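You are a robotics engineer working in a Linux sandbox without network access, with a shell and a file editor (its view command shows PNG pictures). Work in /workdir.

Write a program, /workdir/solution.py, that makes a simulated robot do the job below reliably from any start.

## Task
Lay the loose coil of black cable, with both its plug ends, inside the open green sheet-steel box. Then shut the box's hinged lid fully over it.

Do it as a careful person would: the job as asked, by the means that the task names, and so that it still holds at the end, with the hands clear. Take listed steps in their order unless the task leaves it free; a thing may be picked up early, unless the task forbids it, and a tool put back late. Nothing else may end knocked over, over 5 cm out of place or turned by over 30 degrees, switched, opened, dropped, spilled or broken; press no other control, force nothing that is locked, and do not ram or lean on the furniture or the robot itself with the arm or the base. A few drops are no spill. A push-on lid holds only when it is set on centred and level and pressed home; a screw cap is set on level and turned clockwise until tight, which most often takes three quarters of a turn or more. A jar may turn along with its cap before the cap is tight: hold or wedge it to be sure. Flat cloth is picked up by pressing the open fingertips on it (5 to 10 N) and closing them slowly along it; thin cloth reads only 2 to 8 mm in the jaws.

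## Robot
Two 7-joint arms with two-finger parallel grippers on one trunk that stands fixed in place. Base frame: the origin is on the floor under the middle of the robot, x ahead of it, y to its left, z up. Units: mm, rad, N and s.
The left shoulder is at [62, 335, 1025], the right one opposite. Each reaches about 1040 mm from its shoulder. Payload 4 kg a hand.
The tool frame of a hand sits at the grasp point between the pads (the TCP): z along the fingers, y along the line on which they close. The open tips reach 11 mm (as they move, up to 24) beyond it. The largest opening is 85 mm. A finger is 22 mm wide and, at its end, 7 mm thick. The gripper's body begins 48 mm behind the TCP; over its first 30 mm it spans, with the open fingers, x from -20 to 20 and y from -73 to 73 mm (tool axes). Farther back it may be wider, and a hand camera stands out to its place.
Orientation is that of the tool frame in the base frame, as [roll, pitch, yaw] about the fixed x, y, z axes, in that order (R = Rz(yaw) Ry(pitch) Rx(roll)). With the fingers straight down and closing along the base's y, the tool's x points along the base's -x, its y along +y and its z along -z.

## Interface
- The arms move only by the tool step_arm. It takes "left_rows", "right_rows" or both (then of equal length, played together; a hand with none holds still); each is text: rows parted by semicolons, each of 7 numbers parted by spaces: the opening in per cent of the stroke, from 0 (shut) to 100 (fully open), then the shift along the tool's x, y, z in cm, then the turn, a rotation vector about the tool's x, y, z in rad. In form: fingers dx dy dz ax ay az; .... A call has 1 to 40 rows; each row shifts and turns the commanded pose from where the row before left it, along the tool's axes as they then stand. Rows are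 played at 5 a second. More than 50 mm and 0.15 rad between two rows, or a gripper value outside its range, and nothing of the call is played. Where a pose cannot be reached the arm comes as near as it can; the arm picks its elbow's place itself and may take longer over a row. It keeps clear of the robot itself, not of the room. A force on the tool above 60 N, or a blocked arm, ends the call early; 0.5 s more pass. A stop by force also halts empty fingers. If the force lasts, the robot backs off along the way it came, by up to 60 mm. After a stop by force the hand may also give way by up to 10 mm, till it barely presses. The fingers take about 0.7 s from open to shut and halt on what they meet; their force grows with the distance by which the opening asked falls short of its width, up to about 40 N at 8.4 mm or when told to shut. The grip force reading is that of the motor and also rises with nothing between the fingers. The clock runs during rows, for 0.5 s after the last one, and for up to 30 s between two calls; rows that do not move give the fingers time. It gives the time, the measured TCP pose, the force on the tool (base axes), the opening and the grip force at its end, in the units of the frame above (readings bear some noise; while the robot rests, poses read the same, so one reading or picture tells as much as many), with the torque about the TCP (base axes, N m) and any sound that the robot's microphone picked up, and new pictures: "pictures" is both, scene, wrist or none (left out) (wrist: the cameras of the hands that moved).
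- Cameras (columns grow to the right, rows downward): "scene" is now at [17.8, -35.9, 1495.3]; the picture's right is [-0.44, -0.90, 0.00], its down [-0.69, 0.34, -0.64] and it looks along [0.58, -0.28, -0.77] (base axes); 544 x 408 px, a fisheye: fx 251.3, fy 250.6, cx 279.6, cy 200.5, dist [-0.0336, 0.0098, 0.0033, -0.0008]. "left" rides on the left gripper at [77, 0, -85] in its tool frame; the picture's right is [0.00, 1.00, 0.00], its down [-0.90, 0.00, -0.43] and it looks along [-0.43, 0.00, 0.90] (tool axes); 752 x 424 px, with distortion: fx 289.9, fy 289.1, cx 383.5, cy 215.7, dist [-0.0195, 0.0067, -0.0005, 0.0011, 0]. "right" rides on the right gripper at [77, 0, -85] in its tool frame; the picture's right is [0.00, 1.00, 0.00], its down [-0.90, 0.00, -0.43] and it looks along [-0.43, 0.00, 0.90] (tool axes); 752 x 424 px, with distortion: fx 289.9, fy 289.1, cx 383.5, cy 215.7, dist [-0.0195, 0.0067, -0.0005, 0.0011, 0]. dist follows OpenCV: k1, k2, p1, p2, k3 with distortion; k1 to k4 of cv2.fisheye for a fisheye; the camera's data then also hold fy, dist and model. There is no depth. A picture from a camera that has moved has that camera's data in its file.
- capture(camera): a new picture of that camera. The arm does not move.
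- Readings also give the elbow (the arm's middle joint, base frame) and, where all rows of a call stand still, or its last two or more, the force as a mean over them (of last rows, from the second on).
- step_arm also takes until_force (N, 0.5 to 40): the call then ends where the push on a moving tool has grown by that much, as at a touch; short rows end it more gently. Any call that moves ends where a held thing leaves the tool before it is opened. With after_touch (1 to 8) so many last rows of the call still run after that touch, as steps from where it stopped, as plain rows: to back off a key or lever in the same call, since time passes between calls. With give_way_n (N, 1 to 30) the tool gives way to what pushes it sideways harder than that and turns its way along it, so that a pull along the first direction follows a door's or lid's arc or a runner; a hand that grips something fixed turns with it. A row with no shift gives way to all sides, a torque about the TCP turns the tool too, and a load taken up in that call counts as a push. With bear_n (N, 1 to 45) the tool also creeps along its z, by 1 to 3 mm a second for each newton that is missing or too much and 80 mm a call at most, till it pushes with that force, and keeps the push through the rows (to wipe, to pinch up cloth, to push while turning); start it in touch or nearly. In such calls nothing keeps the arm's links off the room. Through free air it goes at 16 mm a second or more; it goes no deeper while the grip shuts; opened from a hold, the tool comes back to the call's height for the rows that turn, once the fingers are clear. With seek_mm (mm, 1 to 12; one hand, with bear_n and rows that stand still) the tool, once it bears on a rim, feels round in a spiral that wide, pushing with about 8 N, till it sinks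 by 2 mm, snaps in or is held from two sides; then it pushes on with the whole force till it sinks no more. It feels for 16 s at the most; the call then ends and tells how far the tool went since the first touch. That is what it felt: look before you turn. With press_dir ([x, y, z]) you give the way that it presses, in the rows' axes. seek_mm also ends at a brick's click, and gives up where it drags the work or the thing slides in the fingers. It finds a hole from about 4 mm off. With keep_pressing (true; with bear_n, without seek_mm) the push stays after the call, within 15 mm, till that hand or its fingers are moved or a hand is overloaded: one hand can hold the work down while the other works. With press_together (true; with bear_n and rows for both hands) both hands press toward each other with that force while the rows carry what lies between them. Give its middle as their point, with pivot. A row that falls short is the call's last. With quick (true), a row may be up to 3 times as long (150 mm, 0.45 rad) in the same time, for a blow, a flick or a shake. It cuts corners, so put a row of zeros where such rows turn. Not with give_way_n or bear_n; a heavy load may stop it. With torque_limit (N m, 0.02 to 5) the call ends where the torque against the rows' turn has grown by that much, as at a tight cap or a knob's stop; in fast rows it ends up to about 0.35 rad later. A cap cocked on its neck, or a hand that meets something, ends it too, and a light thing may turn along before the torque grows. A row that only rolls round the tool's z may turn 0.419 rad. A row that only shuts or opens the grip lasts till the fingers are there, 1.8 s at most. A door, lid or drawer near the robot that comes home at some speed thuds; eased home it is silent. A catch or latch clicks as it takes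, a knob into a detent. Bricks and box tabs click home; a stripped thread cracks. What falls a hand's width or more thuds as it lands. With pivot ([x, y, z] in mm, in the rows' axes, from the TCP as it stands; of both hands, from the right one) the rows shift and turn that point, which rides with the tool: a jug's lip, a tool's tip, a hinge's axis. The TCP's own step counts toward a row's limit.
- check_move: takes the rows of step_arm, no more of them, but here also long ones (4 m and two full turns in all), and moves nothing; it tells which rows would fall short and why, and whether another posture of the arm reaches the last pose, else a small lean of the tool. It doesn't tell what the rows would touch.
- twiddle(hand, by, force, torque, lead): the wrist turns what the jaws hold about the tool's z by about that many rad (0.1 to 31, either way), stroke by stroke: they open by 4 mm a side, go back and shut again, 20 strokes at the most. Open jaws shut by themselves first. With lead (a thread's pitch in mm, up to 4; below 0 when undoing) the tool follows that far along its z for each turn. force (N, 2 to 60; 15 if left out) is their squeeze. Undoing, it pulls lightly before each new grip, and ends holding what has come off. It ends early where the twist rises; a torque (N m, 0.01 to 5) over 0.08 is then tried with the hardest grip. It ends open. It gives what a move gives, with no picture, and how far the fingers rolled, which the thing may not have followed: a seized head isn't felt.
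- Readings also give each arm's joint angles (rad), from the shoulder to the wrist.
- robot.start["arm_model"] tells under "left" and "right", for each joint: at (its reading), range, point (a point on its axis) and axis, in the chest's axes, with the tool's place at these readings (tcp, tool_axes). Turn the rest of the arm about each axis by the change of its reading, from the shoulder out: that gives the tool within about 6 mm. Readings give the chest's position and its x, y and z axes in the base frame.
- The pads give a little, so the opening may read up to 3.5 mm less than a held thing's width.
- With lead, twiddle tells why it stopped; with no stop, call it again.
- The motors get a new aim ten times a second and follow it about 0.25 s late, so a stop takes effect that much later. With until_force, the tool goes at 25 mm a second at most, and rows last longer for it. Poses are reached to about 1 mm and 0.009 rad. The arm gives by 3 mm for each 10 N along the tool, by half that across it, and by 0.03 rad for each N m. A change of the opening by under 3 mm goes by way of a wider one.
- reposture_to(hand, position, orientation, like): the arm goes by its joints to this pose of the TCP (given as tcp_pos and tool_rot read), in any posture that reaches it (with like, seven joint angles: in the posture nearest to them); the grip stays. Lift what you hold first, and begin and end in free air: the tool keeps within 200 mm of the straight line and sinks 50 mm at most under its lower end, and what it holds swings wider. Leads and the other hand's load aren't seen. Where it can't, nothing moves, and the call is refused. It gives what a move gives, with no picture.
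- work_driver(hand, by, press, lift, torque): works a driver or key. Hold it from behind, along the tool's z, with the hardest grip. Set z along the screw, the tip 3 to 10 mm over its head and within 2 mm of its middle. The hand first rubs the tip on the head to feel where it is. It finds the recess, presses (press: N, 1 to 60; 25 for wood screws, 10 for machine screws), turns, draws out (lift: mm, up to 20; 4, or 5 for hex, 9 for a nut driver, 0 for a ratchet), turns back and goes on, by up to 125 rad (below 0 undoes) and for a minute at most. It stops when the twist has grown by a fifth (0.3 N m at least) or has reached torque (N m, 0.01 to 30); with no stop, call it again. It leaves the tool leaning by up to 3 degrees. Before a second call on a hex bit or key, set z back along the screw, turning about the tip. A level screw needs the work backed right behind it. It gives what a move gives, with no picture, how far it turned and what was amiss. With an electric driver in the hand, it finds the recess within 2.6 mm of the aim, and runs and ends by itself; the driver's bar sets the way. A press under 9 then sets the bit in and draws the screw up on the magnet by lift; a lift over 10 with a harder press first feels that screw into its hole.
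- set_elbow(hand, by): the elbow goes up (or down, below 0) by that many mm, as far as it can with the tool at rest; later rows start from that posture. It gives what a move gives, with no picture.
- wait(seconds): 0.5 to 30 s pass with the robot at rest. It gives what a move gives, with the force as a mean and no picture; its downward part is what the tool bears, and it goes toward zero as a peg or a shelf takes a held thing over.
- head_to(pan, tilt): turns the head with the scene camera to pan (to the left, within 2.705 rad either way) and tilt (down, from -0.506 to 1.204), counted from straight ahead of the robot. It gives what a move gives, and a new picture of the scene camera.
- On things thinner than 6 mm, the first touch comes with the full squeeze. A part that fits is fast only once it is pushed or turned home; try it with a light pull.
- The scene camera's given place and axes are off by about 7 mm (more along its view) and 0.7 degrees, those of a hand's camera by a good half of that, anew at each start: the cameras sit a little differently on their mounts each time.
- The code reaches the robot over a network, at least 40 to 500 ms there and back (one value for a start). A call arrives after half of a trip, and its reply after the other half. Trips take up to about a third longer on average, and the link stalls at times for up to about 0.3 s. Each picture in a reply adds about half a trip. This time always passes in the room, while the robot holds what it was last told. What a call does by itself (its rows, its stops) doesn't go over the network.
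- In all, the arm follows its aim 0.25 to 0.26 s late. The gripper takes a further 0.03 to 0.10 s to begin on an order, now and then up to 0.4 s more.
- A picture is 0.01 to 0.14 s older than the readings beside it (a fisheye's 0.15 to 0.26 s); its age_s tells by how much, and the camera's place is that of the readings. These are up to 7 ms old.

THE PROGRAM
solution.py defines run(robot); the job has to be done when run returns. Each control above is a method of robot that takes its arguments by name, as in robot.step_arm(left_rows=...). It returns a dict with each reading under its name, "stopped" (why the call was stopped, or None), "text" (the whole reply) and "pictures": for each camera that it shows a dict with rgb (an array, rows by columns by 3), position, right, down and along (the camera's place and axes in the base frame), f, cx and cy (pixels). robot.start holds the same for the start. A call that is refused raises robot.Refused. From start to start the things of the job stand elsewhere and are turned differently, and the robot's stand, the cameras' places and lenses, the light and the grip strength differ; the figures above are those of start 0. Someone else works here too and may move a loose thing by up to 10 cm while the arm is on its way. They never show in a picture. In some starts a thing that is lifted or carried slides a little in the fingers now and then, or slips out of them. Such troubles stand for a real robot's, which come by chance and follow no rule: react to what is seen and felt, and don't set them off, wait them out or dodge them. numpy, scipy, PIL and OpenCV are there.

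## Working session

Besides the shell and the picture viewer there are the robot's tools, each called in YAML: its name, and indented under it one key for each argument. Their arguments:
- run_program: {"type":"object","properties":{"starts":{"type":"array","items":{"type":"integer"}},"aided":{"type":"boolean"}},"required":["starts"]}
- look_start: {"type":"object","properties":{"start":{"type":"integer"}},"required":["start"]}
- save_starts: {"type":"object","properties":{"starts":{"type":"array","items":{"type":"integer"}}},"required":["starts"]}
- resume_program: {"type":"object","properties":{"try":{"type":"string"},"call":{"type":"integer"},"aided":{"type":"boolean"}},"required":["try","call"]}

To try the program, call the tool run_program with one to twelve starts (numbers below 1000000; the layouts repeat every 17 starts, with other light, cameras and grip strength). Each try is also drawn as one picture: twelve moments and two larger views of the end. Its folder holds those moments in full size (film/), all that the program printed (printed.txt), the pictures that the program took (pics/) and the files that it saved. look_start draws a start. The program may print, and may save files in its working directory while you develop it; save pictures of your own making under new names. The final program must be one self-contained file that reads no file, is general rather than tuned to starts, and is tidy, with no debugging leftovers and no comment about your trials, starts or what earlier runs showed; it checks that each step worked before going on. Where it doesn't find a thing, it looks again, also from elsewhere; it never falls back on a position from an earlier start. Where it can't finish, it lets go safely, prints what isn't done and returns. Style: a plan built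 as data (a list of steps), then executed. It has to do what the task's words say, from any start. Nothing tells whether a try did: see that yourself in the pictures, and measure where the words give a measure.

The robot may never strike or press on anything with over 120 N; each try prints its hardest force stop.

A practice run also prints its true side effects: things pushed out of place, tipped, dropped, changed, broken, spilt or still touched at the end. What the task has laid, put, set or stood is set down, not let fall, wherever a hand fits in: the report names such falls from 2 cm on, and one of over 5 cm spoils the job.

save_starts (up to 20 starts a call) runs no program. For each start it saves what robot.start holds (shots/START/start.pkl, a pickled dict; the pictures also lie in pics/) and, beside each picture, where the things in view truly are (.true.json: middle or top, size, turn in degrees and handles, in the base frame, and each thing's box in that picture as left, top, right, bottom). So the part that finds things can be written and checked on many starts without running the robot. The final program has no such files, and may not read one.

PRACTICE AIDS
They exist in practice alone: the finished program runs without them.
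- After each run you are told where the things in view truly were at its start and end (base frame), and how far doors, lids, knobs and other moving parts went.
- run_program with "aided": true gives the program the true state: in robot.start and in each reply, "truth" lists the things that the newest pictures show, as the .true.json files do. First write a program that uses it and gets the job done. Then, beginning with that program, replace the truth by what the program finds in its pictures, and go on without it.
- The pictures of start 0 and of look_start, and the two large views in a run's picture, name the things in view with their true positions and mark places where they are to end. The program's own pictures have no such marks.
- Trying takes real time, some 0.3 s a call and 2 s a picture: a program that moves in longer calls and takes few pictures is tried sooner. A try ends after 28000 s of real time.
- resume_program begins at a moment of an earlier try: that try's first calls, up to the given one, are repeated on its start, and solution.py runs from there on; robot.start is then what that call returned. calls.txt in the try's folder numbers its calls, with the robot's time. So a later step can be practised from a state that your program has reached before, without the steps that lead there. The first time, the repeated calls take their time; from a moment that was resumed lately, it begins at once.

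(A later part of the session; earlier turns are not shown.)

```bash
cd /workdir && ls && cat mk.sh && wc -l src/* && ./mk.sh && wc -l solution.py
```

```text
dev
lg.sh
mk.sh
pics
runs
shots
solution.py
src
start0
truth.py
#!/bin/sh
cd /workdir; cat src/*.py "$@" > solution.py; python -m pyflakes solution.py 2>/dev/null; python -c "import ast;ast.parse(open('solution.py').read())"; wc -l solution.py
  228 src/10_head.py
  169 src/20_see.py
   85 src/21_box.py
   90 src/22_cable.py
  250 src/30_arm.py
  186 src/40_plan.py
  286 src/50_job.py
 1294 total
1294 solution.py
1294 solution.py
```

```bash
cd /workdir && sed -n 1,420p solution.py
```

```text
"""Lay the coiled cable in the green steel box, then shut the box's lid.

Units are mm, rad and N. A pose is a 4 x 4 matrix in the base frame.
Box frame: origin under its middle, x along it, y toward the hinge, z up.
Lid frame: origin on the hinge, the box's axes when shut.
Cable frame: origin in the middle of the coil, x toward the plugs, z across the coil.
"""
from collections import Counter, namedtuple
from itertools import compress, islice, product

import cv2
import numpy as np
from scipy.ndimage import maximum_filter
from scipy.spatial.transform import Rotation

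X, Y, Z = np.eye(3)

# The box and its lid.
HALF_LENGTH, HALF_WIDTH, HEIGHT, WALL = 105.0, 70.0, 75.0, 3.0
HINGE = np.array([0.0, 72.0, 76.0])
LID_OPEN = np.radians(105)
LID_DEPTH = 140.0
HANDLE = np.array([40.0, -117.0, 29.0])  # an end of the handle's bar, in the lid frame

# The cable.
COIL_RADIUS, BUNDLE_RADIUS, PLUG_END = 29.5, 7.0, 87.0

# The hands.
STROKE = 85.0
PINCH_OPENING = 36.0
RELEASE_OPENING = 32.0
HANDLE_OPENING = 50.0
CAMERA_PLACE = np.array([77.0, 0.0, -85.0])
CAMERA_VIEW = np.array([-0.43, 0.0, 0.90])


class Setback(Exception):
    """A step did not work."""


# ---------------------------------------------------------------- geometry

def unit(v):
    return v / (np.linalg.norm(v, axis=-1, keepdims=True) + 1e-9)


def toward(bearing):
    return np.cos(bearing) * X + np.sin(bearing) * Y


def pose(position=(0, 0, 0), turn=(0, 0, 0)):
    """The pose with this position and rotation vector."""
    result = np.eye(4)
    result[:3, :3] = cv2.Rodrigues(np.asarray(turn, float))[0]
    result[:3, 3] = position
    return result


def aimed(position, z, x_near):
    """The pose with this z axis whose x axis is nearest to x_near."""
    z = unit(np.asarray(z, float))
    x = unit(x_near - z * (x_near @ z))
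    result = pose(position)
    result[:3, :3] = np.column_stack([x, np.cross(z, x), z])
    return result


def inverse(frame):
    return np.linalg.inv(frame)


def apply(frame, points):
    return np.asarray(points, float) @ frame[:3, :3].T + frame[:3, 3]


def shifted(frame, by):
    return pose(by) @ frame


def turned(frame, turn, about):
    """The frame, turned by a rotation vector of the base frame about a point."""
    return pose(about, turn) @ shifted(frame, -about)


def turn_between(a, b):
    """The rotation vector from a to b, in a's axes."""
    return Rotation.from_matrix(a[:3, :3].T @ b[:3, :3]).as_rotvec()


def distance(a, b):
    return np.linalg.norm(a[:3, 3] - b[:3, 3])


def angle_between(a, b):
    return np.linalg.norm(turn_between(a, b))


def heading(frame):
    return np.arctan2(frame[1, 0], frame[0, 0])


def tilt(frame):
    return np.arccos(min(1.0, abs(frame[2, 2])))


def lies_flat(cable):
    return tilt(cable) < 0.01


def wrapped(angle):
    return (angle + np.pi) % (2 * np.pi) - np.pi


def track(poses, step, turn_step):
    """Closely spaced poses on the straight lines through the given ones, less the first."""
    result = []
    for a, b in zip(poses, poses[1:]):
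        turn = turn_between(a, b)
        count = int(np.ceil(max(distance(a, b) / step, np.linalg.norm(turn) / turn_step, 1)))
        for share in np.arange(1, count + 1) / count:
            result.append(shifted(a @ pose(turn=turn * share), (b[:3, 3] - a[:3, 3]) * share))
    return result


def line(a, b, step):
    a, b = np.asarray(a, float), np.asarray(b, float)
    return np.linspace(a, b, int(np.linalg.norm(b - a) / step) + 2)


def sheet(half_x, half_y, step):
    return (line(-half_x * X, half_x * X, step)[:, None] + line(-half_y * Y, half_y * Y, step)).reshape(-1, 3)


def gap_to_blocks(points, blocks):
    """The least distance from the points to blocks given as (low corner, high corner)."""
    outside = np.maximum(blocks[:, None, 0] - points, points - blocks[:, None, 1])
    return np.sqrt((np.maximum(outside, 0) ** 2).sum(-1).min())


# ---------------------------------------------------------------- the shapes of things

def tip_reach(opening):
    """How far the fingertips reach beyond the TCP; they swing forward as they shut."""
    return 24.5 - (opening - 10) ** 2 / 417


def finger_blocks(opening):
    """Blocks in the tool frame that hold the two fingers with their links."""
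    half, tip = opening / 2, tip_reach(opening)
    spans = [(11, half, half + 7, tip - 38, tip), (10, half, half + 13, tip - 38, tip - 7),
             (19, half, half + 16, tip - 58, tip - 38), (14, half, half + 32, tip - 58, tip - 44),
             (20, half / 2, half + 16, -60, tip - 58), (14, half, 50 + 0.55 * half, -52, tip - 58),
             (20, 0, 63 + half / 4, -78, -52)]
    return np.sort([[(-x, side * inner, back), (x, side * outer, front)]
                    for x, inner, outer, back, front in spans for side in (-1, 1)], axis=1)


def hand_blocks(opening):
    """The fingers' blocks, and those of the gripper's body, the wrist and the camera."""
    return np.vstack([finger_blocks(opening), [[(-42, -70, -115), (42, 70, -78)],
                                               [(-48, -48, -350), (48, 48, -115)],
                                               [(40, -60, -125), (98, 60, -74)]]])


def lowest(frame, blocks):
    """The height of the lowest corner of blocks that ride with the frame."""
    return frame[2, 3] + (blocks * frame[2, :3]).min(1).sum(1).min()


CABLE_BLOCKS = np.array([[(-37, -19, -7), (PLUG_END, 19, 7)],
                         [(-19, -37, -7), (19, 37, 7)],
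                         [(-30, -30, -7), (30, 30, 7)]], float)
CABLE_CORE = np.vstack([[COIL_RADIUS * toward(angle) for angle in np.radians(np.arange(0, 360, 12))],
                        *(line((36, y, 0), (PLUG_END - BUNDLE_RADIUS, y, 0), 6) for y in (-12, 12))])


class Box:
    """Where the box stands and how far its lid is open."""

    def __init__(self, x, y, z, yaw, angle=LID_OPEN):
        self.values = np.array([x, y, z, yaw, angle], float)
        self.frame = pose((x, y, z), Z * yaw)
        self.bench, self.angle = z, angle
        a, b, c = HALF_LENGTH - WALL / 2, HALF_WIDTH - WALL / 2, HEIGHT / 2
        self.panels = [(self.frame @ aimed(side * b * Y + c * Z, Y, X), (a, c)) for side in (-1, 1)]
        self.panels += [(self.frame @ aimed(side * a * X + c * Z, X, Y), (b, c)) for side in (-1, 1)]
        self.panels += [(self.lid() @ pose(-LID_DEPTH / 2 * Y), (HALF_LENGTH, LID_DEPTH / 2))]
        self.surface = np.vstack([apply(frame, sheet(*halves, 9)) for frame, halves in self.panels]
                                 + [apply(self.lid(), line(HANDLE * (-1, 1, 1), HANDLE, 9))])

    def at(self, x, y, z):
        return apply(self.frame, (x, y, z))

    def underlies(self, points):
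        """For each point: whether it is over the box's floor."""
        return (np.abs(apply(inverse(self.frame), points)[..., :2]) < (HALF_LENGTH, HALF_WIDTH)).all(-1)

    def floor(self, points):
        """The height of what lies under each point: the box's floor or the bench."""
        return self.bench + WALL * self.underlies(points)

    def lid(self, angle=None):
        return self.frame @ pose(HINGE, -X * (self.angle if angle is None else angle))

    def screens(self, eye, points):
        """For each point: whether a wall or the lid stands between it and the eye."""
        hidden = False
        for frame, halves in self.panels:
            near, far = apply(inverse(frame), eye), apply(inverse(frame), points)
            share = near[2] / (near[2] - far[..., 2:] + 1e-9)
            hit = near[:2] + share * (far[..., :2] - near[:2])
            hidden = hidden | ((np.abs(share - 0.5) < 0.5) & (np.abs(hit) < halves)).all(-1)
        return hidden

    def gap(self, poses, blocks):
        """How near blocks that ride with these poses come to the box."""
        return min(gap_to_blocks(apply(inverse(p), self.surface), blocks) for p in poses)

    def room(self, cable):
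        """How far the whole cable is inside the walls; below 0 where part of it is outside."""
        core = apply(inverse(self.frame) @ cable, CABLE_CORE)
        return np.min((HALF_LENGTH, HALF_WIDTH) - np.abs(core[:, :2])) - WALL - BUNDLE_RADIUS

    def holds(self, cable):
        """Whether the cable lies flat on the box's floor, and so with its plugs inside the walls."""
        return lies_flat(cable) and self.underlies(cable[:3, 3])


# ---------------------------------------------------------------- seeing
# A wire is the model of a thing's edges: an array of points along them, paired with
# points 1 mm farther along. A pose is found by making its wire lie on a picture's edges.

def wire(segments, step):
    parts = [(line(a, b, step), unit(np.subtract(b, a, dtype=float))) for a, b in segments]
    return np.concatenate([(points, points + along) for points, along in parts], axis=1)


def hoop(radius, height, count):
    angles = np.linspace(0, 2 * np.pi, count, endpoint=False) + np.array([[0], [1 / radius]])
    return np.stack([radius * np.cos(angles), radius * np.sin(angles), height + 0 * angles], -1)


def loop(corners):
    return list(zip(corners, np.roll(corners, 1, axis=0)))


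def rectangle(x, y, z):
    return np.array([(-x, -y, z), (x, -y, z), (x, y, z), (-x, y, z)], float)


def pad_wire(opening):
    half, tip = opening / 2, tip_reach(opening)
    edges = np.array([[(-11, half, tip), (11, half, tip)],
                      [(11, half, tip), (11, half + 7, tip)],
                      [(11, half + 1, tip - 37), (11, half + 7, tip - 37)],
                      [(-11, half, tip), (-11, half, tip - 37)],
                      [(11, half + 1, tip), (11, half + 1, tip - 37)],
                      [(11, half + 7, tip), (11, half + 7, tip - 37)]])
    across = np.vstack([edges[:3], edges[:3] * (1, -1, 1)])
    along = np.vstack([edges[3:], edges[3:] * (1, -1, 1)])
    return np.hstack([wire(across, 1), wire(along, 3)])


def many_poses(positions, turns):
    result = np.tile(np.eye(4), (len(positions), 1, 1))
    result[:, :3, :3] = Rotation.from_rotvec(turns).as_matrix()
    result[:, :3, 3] = positions
    return result


def placed(frames, model):
    """The model's points in each of the frames."""
    points = model.reshape(-1, 3) @ frames[:, :3, :3].swapaxes(1, 2) + frames[:, None, :3, 3]
    return points.reshape(len(frames), *model.shape)


def best_fit(score, start, spread, rounds=12, count=160):
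    """The values near start that score best, and their score: sample, and narrow in on the best."""
    random = np.random.default_rng(0)
    middle, scatter = np.array(start, float), np.diag(spread)
    for _ in range(rounds):
        samples = middle + random.normal(size=(count, len(scatter))) @ scatter
        best = samples[np.argsort(score(samples))[-count // 8:]]
        middle, scatter = best.mean(0), (best - middle) / np.sqrt(len(best))
    return middle, score(middle[None])[0]


def blurred(image, sigma):
    return cv2.GaussianBlur(image, (0, 0), sigma)


def edge_tensor(layer):
    """Each pixel's edge direction, its angle doubled so that the sign drops out, and its energy."""
    gx, gy = cv2.Scharr(layer, cv2.CV_32F, 1, 0), cv2.Scharr(layer, cv2.CV_32F, 0, 1)
    return np.dstack([gy ** 2 - gx ** 2, -2 * gx * gy, gx ** 2 + gy ** 2 + 1e-7])


class View:
    """A picture with its camera's data, its green parts and its edges."""

    def __init__(self, picture):
        self.lens = picture
        self.place = np.array(picture["position"], float)
        self.axes = np.array([picture[key] for key in ("right", "down", "along")], float)
        rgb = picture["rgb"].astype(np.float32)
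        lit = rgb.sum(2) > 30
        self.unhidden = np.ones(lit.shape, np.float32)

        red, green, blue = cv2.split(np.log(blurred(rgb, 1.0) + 8))
        tints = [tint - np.median(tint[lit]) for tint in (green - 0.8 * red - 0.2 * blue, green - blue)]
        self.greenness = np.clip((np.minimum(tints[0], tints[1] + 0.08) - 0.05) / 0.03, -1, 1)

        # Colour is grainy, so only its strong edges count. Each edge is then measured
        # against those around it, which brings out the faint ones in the shade.
        colour = edge_tensor(tints[0])
        colour *= (colour[..., 2:] / (colour[..., 2:] + 20 * np.median(colour[lit, 2]))) ** 2
        tensor = blurred(colour + edge_tensor(np.log(blurred(cv2.cvtColor(rgb, cv2.COLOR_RGB2GRAY), 0.7) + 10)), 1.0)
        energy = tensor[..., 2]
        faint = np.minimum(0.5 * np.exp(blurred(np.log(energy), 6)), 4 * np.median(energy[lit]))
        self.edges = tensor[..., :2] / (energy + faint)[..., None]
        self.soft_edges = blurred(self.edges, 2.2)

    def project(self, points):
        """The pixel (column, row) of each point."""
        local = (np.asarray(points) - self.place).astype(np.float32) @ self.axes.T.astype(np.float32)
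        x, y, z = np.moveaxis(local, -1, 0)
        k = [float(value) for value in self.lens["dist"]]
        if self.lens["model"] == "fisheye":
            off_axis = np.hypot(x, y) + 1e-6
            angle = np.arctan2(off_axis, z)
            scale = angle * np.polyval(k[3::-1] + [1], angle ** 2) / off_axis
            a, b = x * scale, y * scale
        else:
            depth = np.maximum(z, 0.4 * np.hypot(x, y) + 1)
            x, y = x / depth, y / depth
            r2 = x * x + y * y
            scale = 1 + r2 * (k[0] + r2 * (k[1] + r2 * k[4])) + 2 * (k[2] * y + k[3] * x)
            a, b = x * scale + k[3] * r2, y * scale + k[2] * r2
        return np.stack([self.lens["cx"] + self.lens["f"] * a,
                         self.lens["cy"] + self.lens["fy"] * b], -1).astype(np.float32)

    @staticmethod
    def sample(image, pixels):
        """The image's values at a table of pixels; 0 outside it."""
        return np.concatenate([cv2.remap(image, pixels[first:first + 30000], None, cv2.INTER_LINEAR)
                               for first in range(0, len(pixels), 30000)])

    def hide(self, frame, blocks):
        """Leave out of account what these blocks hide."""
        for block in blocks:
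            corners = apply(frame, list(product(*block.T)))
            cv2.fillConvexPoly(self.unhidden, cv2.convexHull(self.project(corners).astype(np.int32)), 0)
        self.unhidden = cv2.erode(self.unhidden, np.ones((5, 5)))
        self.greenness *= self.unhidden


def support(views, wires, soft=False, curved=False, box=None):
    """For each wire, up to 1: how well the views' edges run along it where nothing hides it.

    For a curved wire, what a straight edge would give as well is not counted.
    """
    agreement, weight = 0, 1
    for view in views:
        pixels = view.project(wires)
        across, down = np.moveaxis(unit(pixels[:, 1] - pixels[:, 0]), -1, 0)
        wanted = np.stack([across ** 2 - down ** 2, 2 * across * down], -1)
        in_sight = view.sample(view.unhidden, pixels[:, 0])[..., None]
        if box:
            in_sight[box.screens(view.place, wires[:, 0])] = 0
        if curved:
            wanted -= (wanted * in_sight).sum(1, keepdims=True) / (in_sight.sum(1, keepdims=True) + 1e-3)
        wanted *= in_sight
        agreement += (wanted * view.sample(view.soft_edges if soft else view.edges, pixels[:, 0])).sum((1, 2))
        weight += (wanted ** 2).sum((1, 2))
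    return agreement / np.sqrt(weight * wires.shape[2] * len(views))


class HandCamera:
    """Finds how far a hand's camera sits off its given place, from where it sees the finger pads."""

    SHIFTS = np.array([a * X + b * Y + c * CAMERA_VIEW
                       for a, b, c in product(range(-13, 14), range(-12, 13), range(-16, 17, 2))])

    def __init__(self):
        self.votes = np.zeros(len(self.SHIFTS))
        self.shift = np.zeros(3)

    def view(self, picture, tool, opening):
        view = View(picture)
        if opening > 25:
            wires = apply(tool, pad_wire(opening) - self.SHIFTS[:, None, None])
            self.votes += support([view], wires)
            weights = np.exp(100 * (self.votes - self.votes.max()) / max(1, 2 * self.votes.max()))
            self.shift = weights @ self.SHIFTS / weights.sum()
        view.place += tool[:3, :3] @ self.shift
        view.hide(tool, finger_blocks(opening))
        return view


# ---------------------------------------------------------------- finding the box

BODY_CORNERS = np.vstack([rectangle(HALF_LENGTH, HALF_WIDTH, z) for z in (0, HEIGHT)])
LID_CORNERS = rectangle(HALF_LENGTH, LID_DEPTH / 2, 2) - LID_DEPTH / 2 * Y
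RIM, FOOT = (rectangle(HALF_LENGTH - WALL / 2, HALF_WIDTH - WALL / 2, z) for z in (HEIGHT - 2, WALL))
BODY_WIRE = wire(loop(RIM) + loop(FOOT) + list(zip(FOOT, RIM)), 8)
BARE_LID_WIRE = wire(loop(LID_CORNERS)[:3], 8)
HANDLE_WIRE = wire([(HANDLE * (-0.8, 1, 1) + side * Y, HANDLE * (0.8, 1, 1) + side * Y) for side in (-3.5, 3.5)], 3)
LID_WIRE = np.hstack([BARE_LID_WIRE, HANDLE_WIRE])


def box_frames(values):
    """The frames of body and lid for rows of x, y, z, yaw and the lid's angle."""
    body = many_poses(values[:, :3], values[:, 3:4] * Z)
    return body, body @ many_poses(np.tile(HINGE, (len(values), 1)), -values[:, 4:5] * X)


def outline_sums(view, values, image):
    """For each row of box values, the sum of the image within the box's outline."""
    image = cv2.resize(image, None, fx=0.5, fy=0.5, interpolation=cv2.INTER_AREA)
    body, lid = box_frames(values)
```

```bash
cd /workdir && sed -n 420,830p solution.py
```

```text
    body, lid = box_frames(values)
    sums = []
    for shapes in zip(view.project(placed(body, BODY_CORNERS)), view.project(placed(lid, LID_CORNERS))):
        inside = np.zeros_like(image)
        for corners in shapes:
            cv2.fillConvexPoly(inside, cv2.convexHull((corners * 4).astype(np.int32)), 1, shift=3)
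        sums.append(np.vdot(inside, image))
    return np.array(sums)


def fit_outline(views, start, spread):
    """The box values whose outline takes in the most green and the least of anything else."""
    weights = [(np.linalg.norm(view.place - start[:3]) / view.lens["f"]) ** 2 for view in views]
    return best_fit(lambda values: sum(weight * outline_sums(view, values, view.greenness)
                                       for weight, view in zip(weights, views)), start, spread, count=96)


def green_share(view, box):
    """The share of the box's outline that is green, or 0 if too little of it is in the picture."""
    green, seen = (outline_sums(view, box.values[None], image)[0] for image in (view.greenness, view.unhidden))
    return (1 + green / seen) / 2 if seen > 150 else 0.0


def locate_box(views):
    """The open box, roughly, wherever it stands within reach; None if it isn't seen."""
    spots = np.array(list(product(range(200, 1101, 20), range(-800, 801, 20), range(600, 1001, 40))), float)
    green = 0
    for view in views:
        sigma = 50 * view.lens["f"] / np.linalg.norm(view.place - spots.mean(0))
        green = green + view.sample(blurred(np.maximum(view.greenness, 0), sigma), view.project(spots[:, None] + HEIGHT * Z))[:, 0]
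    fits = [fit_outline(views, np.r_[spots[np.argmax(green)], yaw, LID_OPEN], (40, 40, 40, 0.4, 0))
            for yaw in np.arange(6) * np.pi / 3]
    box = Box(*max(fits, key=lambda fit: fit[1])[0])
    return box if max(green_share(view, box) for view in views) > 0.6 else None


def fit_box(box, views, shift=0, rise=0, swing=0):
    """The box as close views show it, and its score. It may have moved and swung by about so much."""
    def score(values):
        body, lid = box_frames(values)
        return support(views, np.concatenate([placed(body, BODY_WIRE), placed(lid, lid_wire)], 2), soft)

    handle_hidden = box.screens(views[-1].place, apply(box.lid(), HANDLE * (0, 1, 1)))
    lid_wire = BARE_LID_WIRE if handle_hidden else LID_WIRE
    spread = np.array([shift, shift, rise, shift / 200, swing])
    fine = np.minimum(spread, (4, 4, 4, 0.03, 0.05))
    fits = []
    for values in (box.values, fit_outline(views, box.values, spread)[0]):
        for soft, share in ((True, 1), (False, 0.4)):
            values, fit = best_fit(score, values, fine * share, rounds=8)
        fits.append((Box(*values), fit))
    return max(fits, key=lambda entry: entry[1])


def fit_lid(box, view):
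    """The box with its lid as far open as the view shows it, or None.

    A bare rim looks much like a shut lid, so of the angles that fit, the widest counts.
    """
    boxes = [fit_box(Box(*box.values[:4], angle), [view], shift=5, swing=0.1)[0]
             for angle in np.linspace(0, LID_OPEN, 8)]
    scores = support([view], placed(np.array([each.lid() for each in boxes]), LID_WIRE))
    return max(compress(boxes, scores > 0.55), key=lambda each: each.angle, default=None)
# ---------------------------------------------------------------- finding the cable

COIL_WIRE = np.hstack([hoop(COIL_RADIUS + out, up, 32) for out, up in ((-4, 0), (4, 0), (0, -3), (0, 3))])
ROUGH_COIL_WIRE = np.hstack([hoop(COIL_RADIUS + out, 0, 24) for out in (-3, 3)])
PLUG_WIRE = wire([((38, y, -5), (51, y, -5)) for y in (-12, 12)]
                 + [((53, y, -4), (86, y, -4)) for y in (-16, -8, 6, 18)]
                 + [((x, y1, -2), (x, y2, -2)) for x in (53, 74, 86) for y1, y2 in ((-14, -10), (8, 16))], 3)
SPINS = np.array([pose(turn=Z * spin) for spin in np.radians(np.arange(0, 360, 4))])
FLAT = [np.zeros(3)]
ASLANT = [lean * toward(bearing) for lean, count in ((0.45, 7), (0.75, 12), (1.05, 18), (1.3, 20), (1.55, 20))
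          for bearing in np.linspace(0, 2 * np.pi, count, endpoint=False)]
SIGHT_RANGE = 500.0  # farther off, a coil is too small in the picture to tell it from other things

Sighting = namedtuple("Sighting", "score coil plugs cable")


def cable_support(views, box, frames, soft=False):
    """For each of these poses of the cable: its score, and how well its coil and its plugs show."""
    coil = support(views, placed(frames, COIL_WIRE), soft, True, box)
    plugs = np.maximum(*(support(views, placed(frames, PLUG_WIRE * (1, way_up, way_up)), soft, False, box)
                         for way_up in (1, -1)))
    return coil * (1 + np.minimum(plugs, 0.6)), coil, plugs


def fit_cable(views, box, start, spread, pivot):
    """The best sighting near start; spread tells how far it may shift, and turn about the pivot."""
    def frames(steps):
        values = steps * spread
        return many_poses(values[:, :3] + pivot, values[:, 3:]) @ shifted(start, -pivot)

    def score(steps):
        return cable_support(views, box, frames(steps), soft)[0] - 0.004 * (steps ** 2).sum(1)

    best = np.zeros(6)
    for soft, share in ((True, 1), (False, 0.4)):
        best, _ = best_fit(score, best, np.full(6, share), rounds=7, count=120)
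    return Sighting(*np.ravel(cable_support(views, box, frames(best[None]))), frames(best[None])[0])


def follow_cable(views, box, cable):
    """A sighting of the resting cable near where it was thought to be."""
    free = 0 if lies_flat(cable) else 1
    return fit_cable(views, box, cable, (5, 5, 5 * free, 0.15 * free, 0.15 * free, 0.16), cable[:3, 3])


def likely_coils(view, box, middle, reach, leans):
    """The poses of a resting coil, within reach of middle, that the view supports best."""
    steps = np.arange(-reach, reach, 4.5)
    spots = middle + steps[:, None, None] * X + steps[:, None] * Y
    found = []
    for lean in leans:
        spots[..., 2] = box.floor(spots) + BUNDLE_RADIUS + COIL_RADIUS * np.sin(np.linalg.norm(lean))
        seen = ((view.sample(view.unhidden, view.project(spots)) > 0) & ~box.screens(view.place, spots)
                & (np.linalg.norm(spots - view.place, axis=-1) < SIGHT_RANGE))
        scores, coil = np.zeros(seen.shape), apply(pose(turn=lean), ROUGH_COIL_WIRE)
        if seen.any():
            scores[seen] = np.concatenate([support([view], part[:, None, None] + coil, curved=True)
                                           for part in np.array_split(spots[seen], 1 + seen.sum() // 3000)])
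        peaks = (scores == maximum_filter(scores, 7)) & (scores > 0.1)
        found += [(score, pose(spot, lean)) for score, spot in zip(scores[peaks], spots[peaks])]
    return [coil for _, coil in sorted(found, key=lambda entry: -entry[0])[:20 + 2 * len(leans)]]


def locate_cable(views, box, middle, reach, leans):
    """The best sighting within reach of middle, of a cable that rests with one of these leans."""
    coils = [pose(middle, leans[0])]
    for view in views:
        for coil in likely_coils(view, box, middle, reach, leans):
            ray = view.place - coil[:3, 3]
            coils += [shifted(coil, ray * rise / ray[2]) for rise in ([0] if leans is FLAT else range(0, 61, 8))]
    coils = np.array(coils)
    coils = coils[np.argsort(-support(views, placed(coils, COIL_WIRE), curved=True, box=box))[:8 + len(leans) // 4]]
    cables = np.array([spun[cable_support(views, box, spun)[0].argmax()] for spun in coils[:, None] @ SPINS])
    best = cables[np.argsort(-cable_support(views, box, cables)[0])[:2 + len(leans) // 20]]
    return max((follow_cable(views, box, cable) for cable in best), key=lambda sighting: sighting.score)


def plain_cable(view, box):
    """The cable, if this view alone shows it lying flat with its plugs; else None."""
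    sighting = locate_cable([view], box, np.r_[view.place[:2], box.bench], SIGHT_RANGE, FLAT)
    return sighting.cable if sighting.plugs > 0.32 and sighting.coil * sighting.plugs > 0.18 else None


def awkward_cable(views, box, spot):
    """The cable near the spot, be it part hidden or propped up, if the views agree on it; else None."""
    flat, aslant = locate_cable(views, box, spot, 250, FLAT), locate_cable(views, box, spot, 120, ASLANT)
    sighting = flat if 1.15 * flat.score > aslant.score else aslant
    return sighting.cable if sighting.score > 0.45 else None


# ---------------------------------------------------------------- the arms

class Arm:
    """One arm: its kinematics, its latest readings, its camera and its moves."""

    JOINT_MARGIN = 0.15
    STRETCH = 728.0  # from the shoulder to the wrist, with the elbow still a little bent

    def __init__(self, rig, name):
        self.rig, self.name = rig, name
        start = rig.robot.start
        model = start["arm_model"][name]
        chest = pose(start["chest position"])
        chest[:3, :3] = np.transpose(start["chest axes"])
        self.model_angles = np.array(model["at"])
        self.low, self.high = np.transpose(model["range"])
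        self.points = apply(chest, model["point"])
        self.axes = unit(np.array(model["axis"]) @ chest[:3, :3].T)
        tool_x, _, tool_z = np.array(model["tool_axes"])
        self.model_tool = chest @ aimed(model["tcp"], tool_z, tool_x)
        self.shoulder = self.points[1]
        self.wrist = apply(inverse(self.model_tool), self.points[5])
        self.opening = STROKE
        self.camera = HandCamera()

    def reading(self, what):
        return np.array(self.rig.readings[f"{self.name}_{what}"], float)

    @property
    def tool(self):
        turn = Rotation.from_euler("xyz", self.reading("tool_rot")).as_rotvec()
        return pose(self.reading("tcp_pos"), turn)

    @property
    def angles(self):
        return self.reading("joint angles")

    @property
    def width(self):
        return float(self.reading("width"))

    def look(self):
        return self.camera.view(self.rig.picture(self.name), self.tool, self.width)

    def forward(self, angles):
        """The tool's pose and each joint's point and axis at these joint angles."""
        frame, points, axes = np.eye(4), [], []
        for point, axis, turn in zip(self.points, self.axes, angles - self.model_angles):
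            points.append(apply(frame, point))
            axes.append(frame[:3, :3] @ axis)
            joint = pose(point, axis * turn)
            joint[:3, 3] -= joint[:3, :3] @ point
            frame = frame @ joint
        return frame @ self.model_tool, np.array(points), np.array(axes)

    def stretch(self, tool):
        return np.linalg.norm(apply(tool, self.wrist) - self.shoulder)

    def solve(self, goal, angles):
        """Joint angles near the given ones that reach the goal, or None.

        The freedom of the elbow is used to keep the joints off their ends.
        """
        if self.stretch(goal) > self.STRETCH:
            return None
        for round_ in range(40):
            tool, points, axes = self.forward(angles)
            error = np.r_[(goal[:3, 3] - tool[:3, 3]) / 300, tool[:3, :3] @ turn_between(tool, goal)]
            if round_ and np.abs(error).max() < 2e-3:
                return angles if np.min(self.slack(angles)) > self.JOINT_MARGIN else None
            jacobian = np.vstack([np.cross(axes, tool[:3, 3] - points).T / 300, axes.T])
            ease = np.maximum(0, 0.6 - self.slack(angles)) * np.sign(self.low + self.high - 2 * angles)
            ease *= 0.5 * (round_ < 4)
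            step = ease + jacobian.T @ np.linalg.solve(jacobian @ jacobian.T + 1e-3 * np.eye(6),
                                                       error - jacobian @ ease)
            angles = angles + step * min(1, 0.5 / (np.abs(step).max() + 1e-9))
        return None

    def slack(self, angles):
        return np.minimum(angles - self.low, self.high - angles)

    def posture(self, goal, flipped=False):
        """Joint angles with the elbow up that reach the goal, or None; flipped, the forearm is rolled over."""
        reach = apply(goal, self.wrist) - self.shoulder
        bend = 2 * np.arccos(min(0.98, np.linalg.norm(reach) / 735))
        seed = np.array([np.arctan2(reach[1], reach[0]) * self.axes[0, 2],
                         np.arccos(unit(reach)[2]) - 0.42 * bend, 0, bend, 0, 0, 0])
        for joint, column in ((4, 2), (5, 2), (6, 0)):
            tool, _, axes = self.forward(seed)
            have = np.cross(axes[5], axes[4]) if joint == 4 else tool[:3, column]
            want = goal[:3, column] - axes[joint] * (axes[joint] @ goal[:3, column])
            seed[joint] = np.arctan2(np.cross(have, want) @ axes[joint], have @ want)
            if joint == 4:
                seed[joint] = wrapped(wrapped(2 * seed[joint]) / 2 + np.pi * flipped)
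        return self.solve(goal, seed)

    def follows(self, angles, poses):
        """The joint angles after going through these poses, or None if the arm can't."""
        for goal in track([self.forward(angles)[0], *poses], 60, 0.3):
            angles = self.solve(goal, angles)
            if angles is None:
                return None
        return angles

    def play(self, rows, **options):
        """Play rows, in as many calls as they take; tells why they were stopped, if they were."""
        for first in range(0, len(rows), 40):
            text = ";".join(" ".join(f"{v:.5f}" for v in (100 * self.opening / STROKE, *row))
                            for row in rows[first:first + 40])
            reply = self.rig.call("step_arm", **{f"{self.name}_rows": text}, **options)
            if reply["stopped"]:
                return reply["stopped"]
        return None

    def run_through(self, poses, step, turn_step, **options):
        """Go through the poses on straight lines; tells why the hand was stopped, if it was."""
        for _ in range(2):
            way = [self.tool, *track([self.tool, *poses], step, turn_step)]
            stopped = self.play([(*apply(inverse(a), b[:3, 3]) / 10, *turn_between(a, b))
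                                 for a, b in zip(way, way[1:])], **options)
            # Word of a slip may come late, and then stops the open hand as it sets out.
            if not (stopped and "left the tool" in stopped and self.opening > 0):
                break
        return stopped

    def move(self, *poses, step=30, turn_step=0.12):
        """Go through the poses, and check the arrival."""
        stopped = self.run_through(poses, step, turn_step)
        if stopped:
            raise Setback(f"the {self.name} hand was {stopped}")
        if distance(self.tool, poses[-1]) > 10 or angle_between(self.tool, poses[-1]) > 0.1:
            raise Setback(f"the {self.name} hand fell short of its goal")

    def feel(self, *poses, force, step=4):
        """Go slowly through the poses till the hand meets something; tells whether it did."""
        stopped = self.run_through(poses, step, 0.05, until_force=force)
        if stopped and "as much as was asked" not in stopped:
            raise Setback(f"the {self.name} hand was {stopped}")
        return bool(stopped)

    def grip(self, opening):
        self.opening = opening
        self.play([np.zeros(6)] * 4)

    def raised(self, tool, height):
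        """A pose in free air over the given one, drawn in toward the shoulder as reach needs."""
        tool = shifted(tool, Z * max(0, height - tool[2, 3]))
        inward = unit((self.shoulder - apply(tool, self.wrist)) * (1, 1, 0))
        for _ in range(40):
            if self.stretch(tool) < 670:
                break
            tool = shifted(tool, 10 * inward)
        return tool

    def swing(self, goal, angles):
        """Go by the joints to a pose in free air. If that is refused, go by rows, on a way that doesn't stray."""
        orientation = Rotation.from_matrix(goal[:3, :3]).as_euler("xyz")
        try:
            reply = self.rig.call("reposture_to", hand=self.name, position=goal[:3, 3].tolist(),
                                  orientation=orientation.tolist(), like=angles.tolist())
        except Setback:
            way = np.array([self.forward(between)[0] for between in np.linspace(self.angles, angles, 9)])
            stray = way[:, :3, 3] - np.linspace(way[0, :3, 3], way[-1, :3, 3], 9)
            if np.linalg.norm(stray, axis=1).max() > 200 or stray[:, 2].min() < -60:
                raise
            self.move(*way[1:-1], goal)
        else:
            if reply["stopped"] or distance(self.tool, goal) > 15:
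                raise Setback(f"the {self.name} arm did not reach its new posture")


class Rig:
    """The robot as a whole: its calls, and the travel of its empty hands around the box."""

    FREE_AIR = 340.0  # over the bench

    def __init__(self, robot):
        self.robot = robot
        self.readings = dict(robot.start)
        self.arms = [Arm(self, "right"), Arm(self, "left")]
        self.arm = self.arms[0]  # the one at work
        self.box = None

    def call(self, control, **arguments):
        try:
            reply = getattr(self.robot, control)(**arguments)
        except self.robot.Refused as why:
            raise Setback(f"{control} was refused: {why}") from why
        self.readings.update(reply)
        return reply

    def picture(self, camera):
        return self.call("capture", camera=camera)["pictures"][camera]

    def rise(self, arm):
        """Take the hand up into free air."""
        height = self.box.bench + self.FREE_AIR
        straight_up = [shifted(arm.tool, Z * by) for by in range(0, int(height - arm.tool[2, 3]), 10)]
        reachable = [tool for tool in straight_up if arm.stretch(tool) < arm.STRETCH - 8]
        goal = arm.raised(arm.tool, height)
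        if distance(arm.tool, goal) > 15:
            arm.move(*reachable[-1:], goal)

    def park(self, arm):
        """Swing the arm out to its own side."""
        bearing = 0.5 * np.sign(arm.shoulder[1]) * arm.axes[0, 2]
        angles = np.array([bearing, 0.1, 0, 1.45, 0, 1.59, np.clip(arm.angles[6], -2.7, 2.7)])
        goal = arm.forward(angles)[0]
        if distance(arm.tool, goal) > 40:
            self.rise(arm)
            arm.swing(goal, angles)

    def travel(self, arm, goal, opening, flipped=False):
        """Bring an empty hand to a pose that it can reach, with the other one out of its way."""
        self.park(next(other for other in self.arms if other is not arm))
        self.arm = arm
        angles, straight = arm.posture(goal, flipped), arm.follows(arm.angles, [goal])
        low_and_far = distance(arm.tool, goal) > 150 and max(arm.tool[2, 3], goal[2, 3]) < self.box.bench + 190
        if (straight is None or np.abs(straight - angles).max() > 1.0 or low_and_far
                or self.box.gap(track([arm.tool, goal], 30, 0.2), hand_blocks(STROKE)) < 15):
            self.rise(arm)
            ready = arm.raised(goal, self.box.bench + self.FREE_AIR)
            ready_angles = arm.follows(angles, [ready])
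            angles = angles if ready_angles is None else ready_angles
            try:
                arm.swing(ready, angles)
            except Setback:  # too wide a swing for one go
                self.park(arm)
                arm.swing(ready, angles)
        arm.opening = opening
        arm.move(goal)

    def look_at(self, target, reach, pitch, bearings):
        """A hand camera's view of the target from whichever of these sides is easiest; None if none can be had."""
        box, hand = self.box, hand_blocks(STROKE)
        for lower in (0, 0.15, 0.3):
            options = []
            for arm, bearing in product(self.arms, bearings):
                goal = vantage(target, bearing, reach, pitch + lower)
                angles = arm.posture(goal)
                if (angles is not None and box.gap([goal], hand) > 25 and lowest(goal, hand) > box.bench + 100
                        and not box.screens(apply(goal, CAMERA_PLACE), target)):
                    options.append((np.abs(angles - arm.angles).sum() + 3 * (arm is not self.arm), arm, goal))
            if options:
                _, arm, goal = min(options, key=lambda option: option[0])
                self.travel(arm, goal, STROKE)
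                return arm.look()
        return None


# ---------------------------------------------------------------- planning

CARRY_HEIGHT = 25.0  # of the cable over the bench
OVER_RIM = HEIGHT + 22.0  # of the cable over the bench, where it crosses the rim
SAFE_GAP = 7.0
SHUT = 2 * BUNDLE_RADIUS  # the opening of fingers that hold the bundle
TIP_SWING = tip_reach(SHUT) - tip_reach(PINCH_OPENING) + 1  # room under the fingertips for shutting them
```

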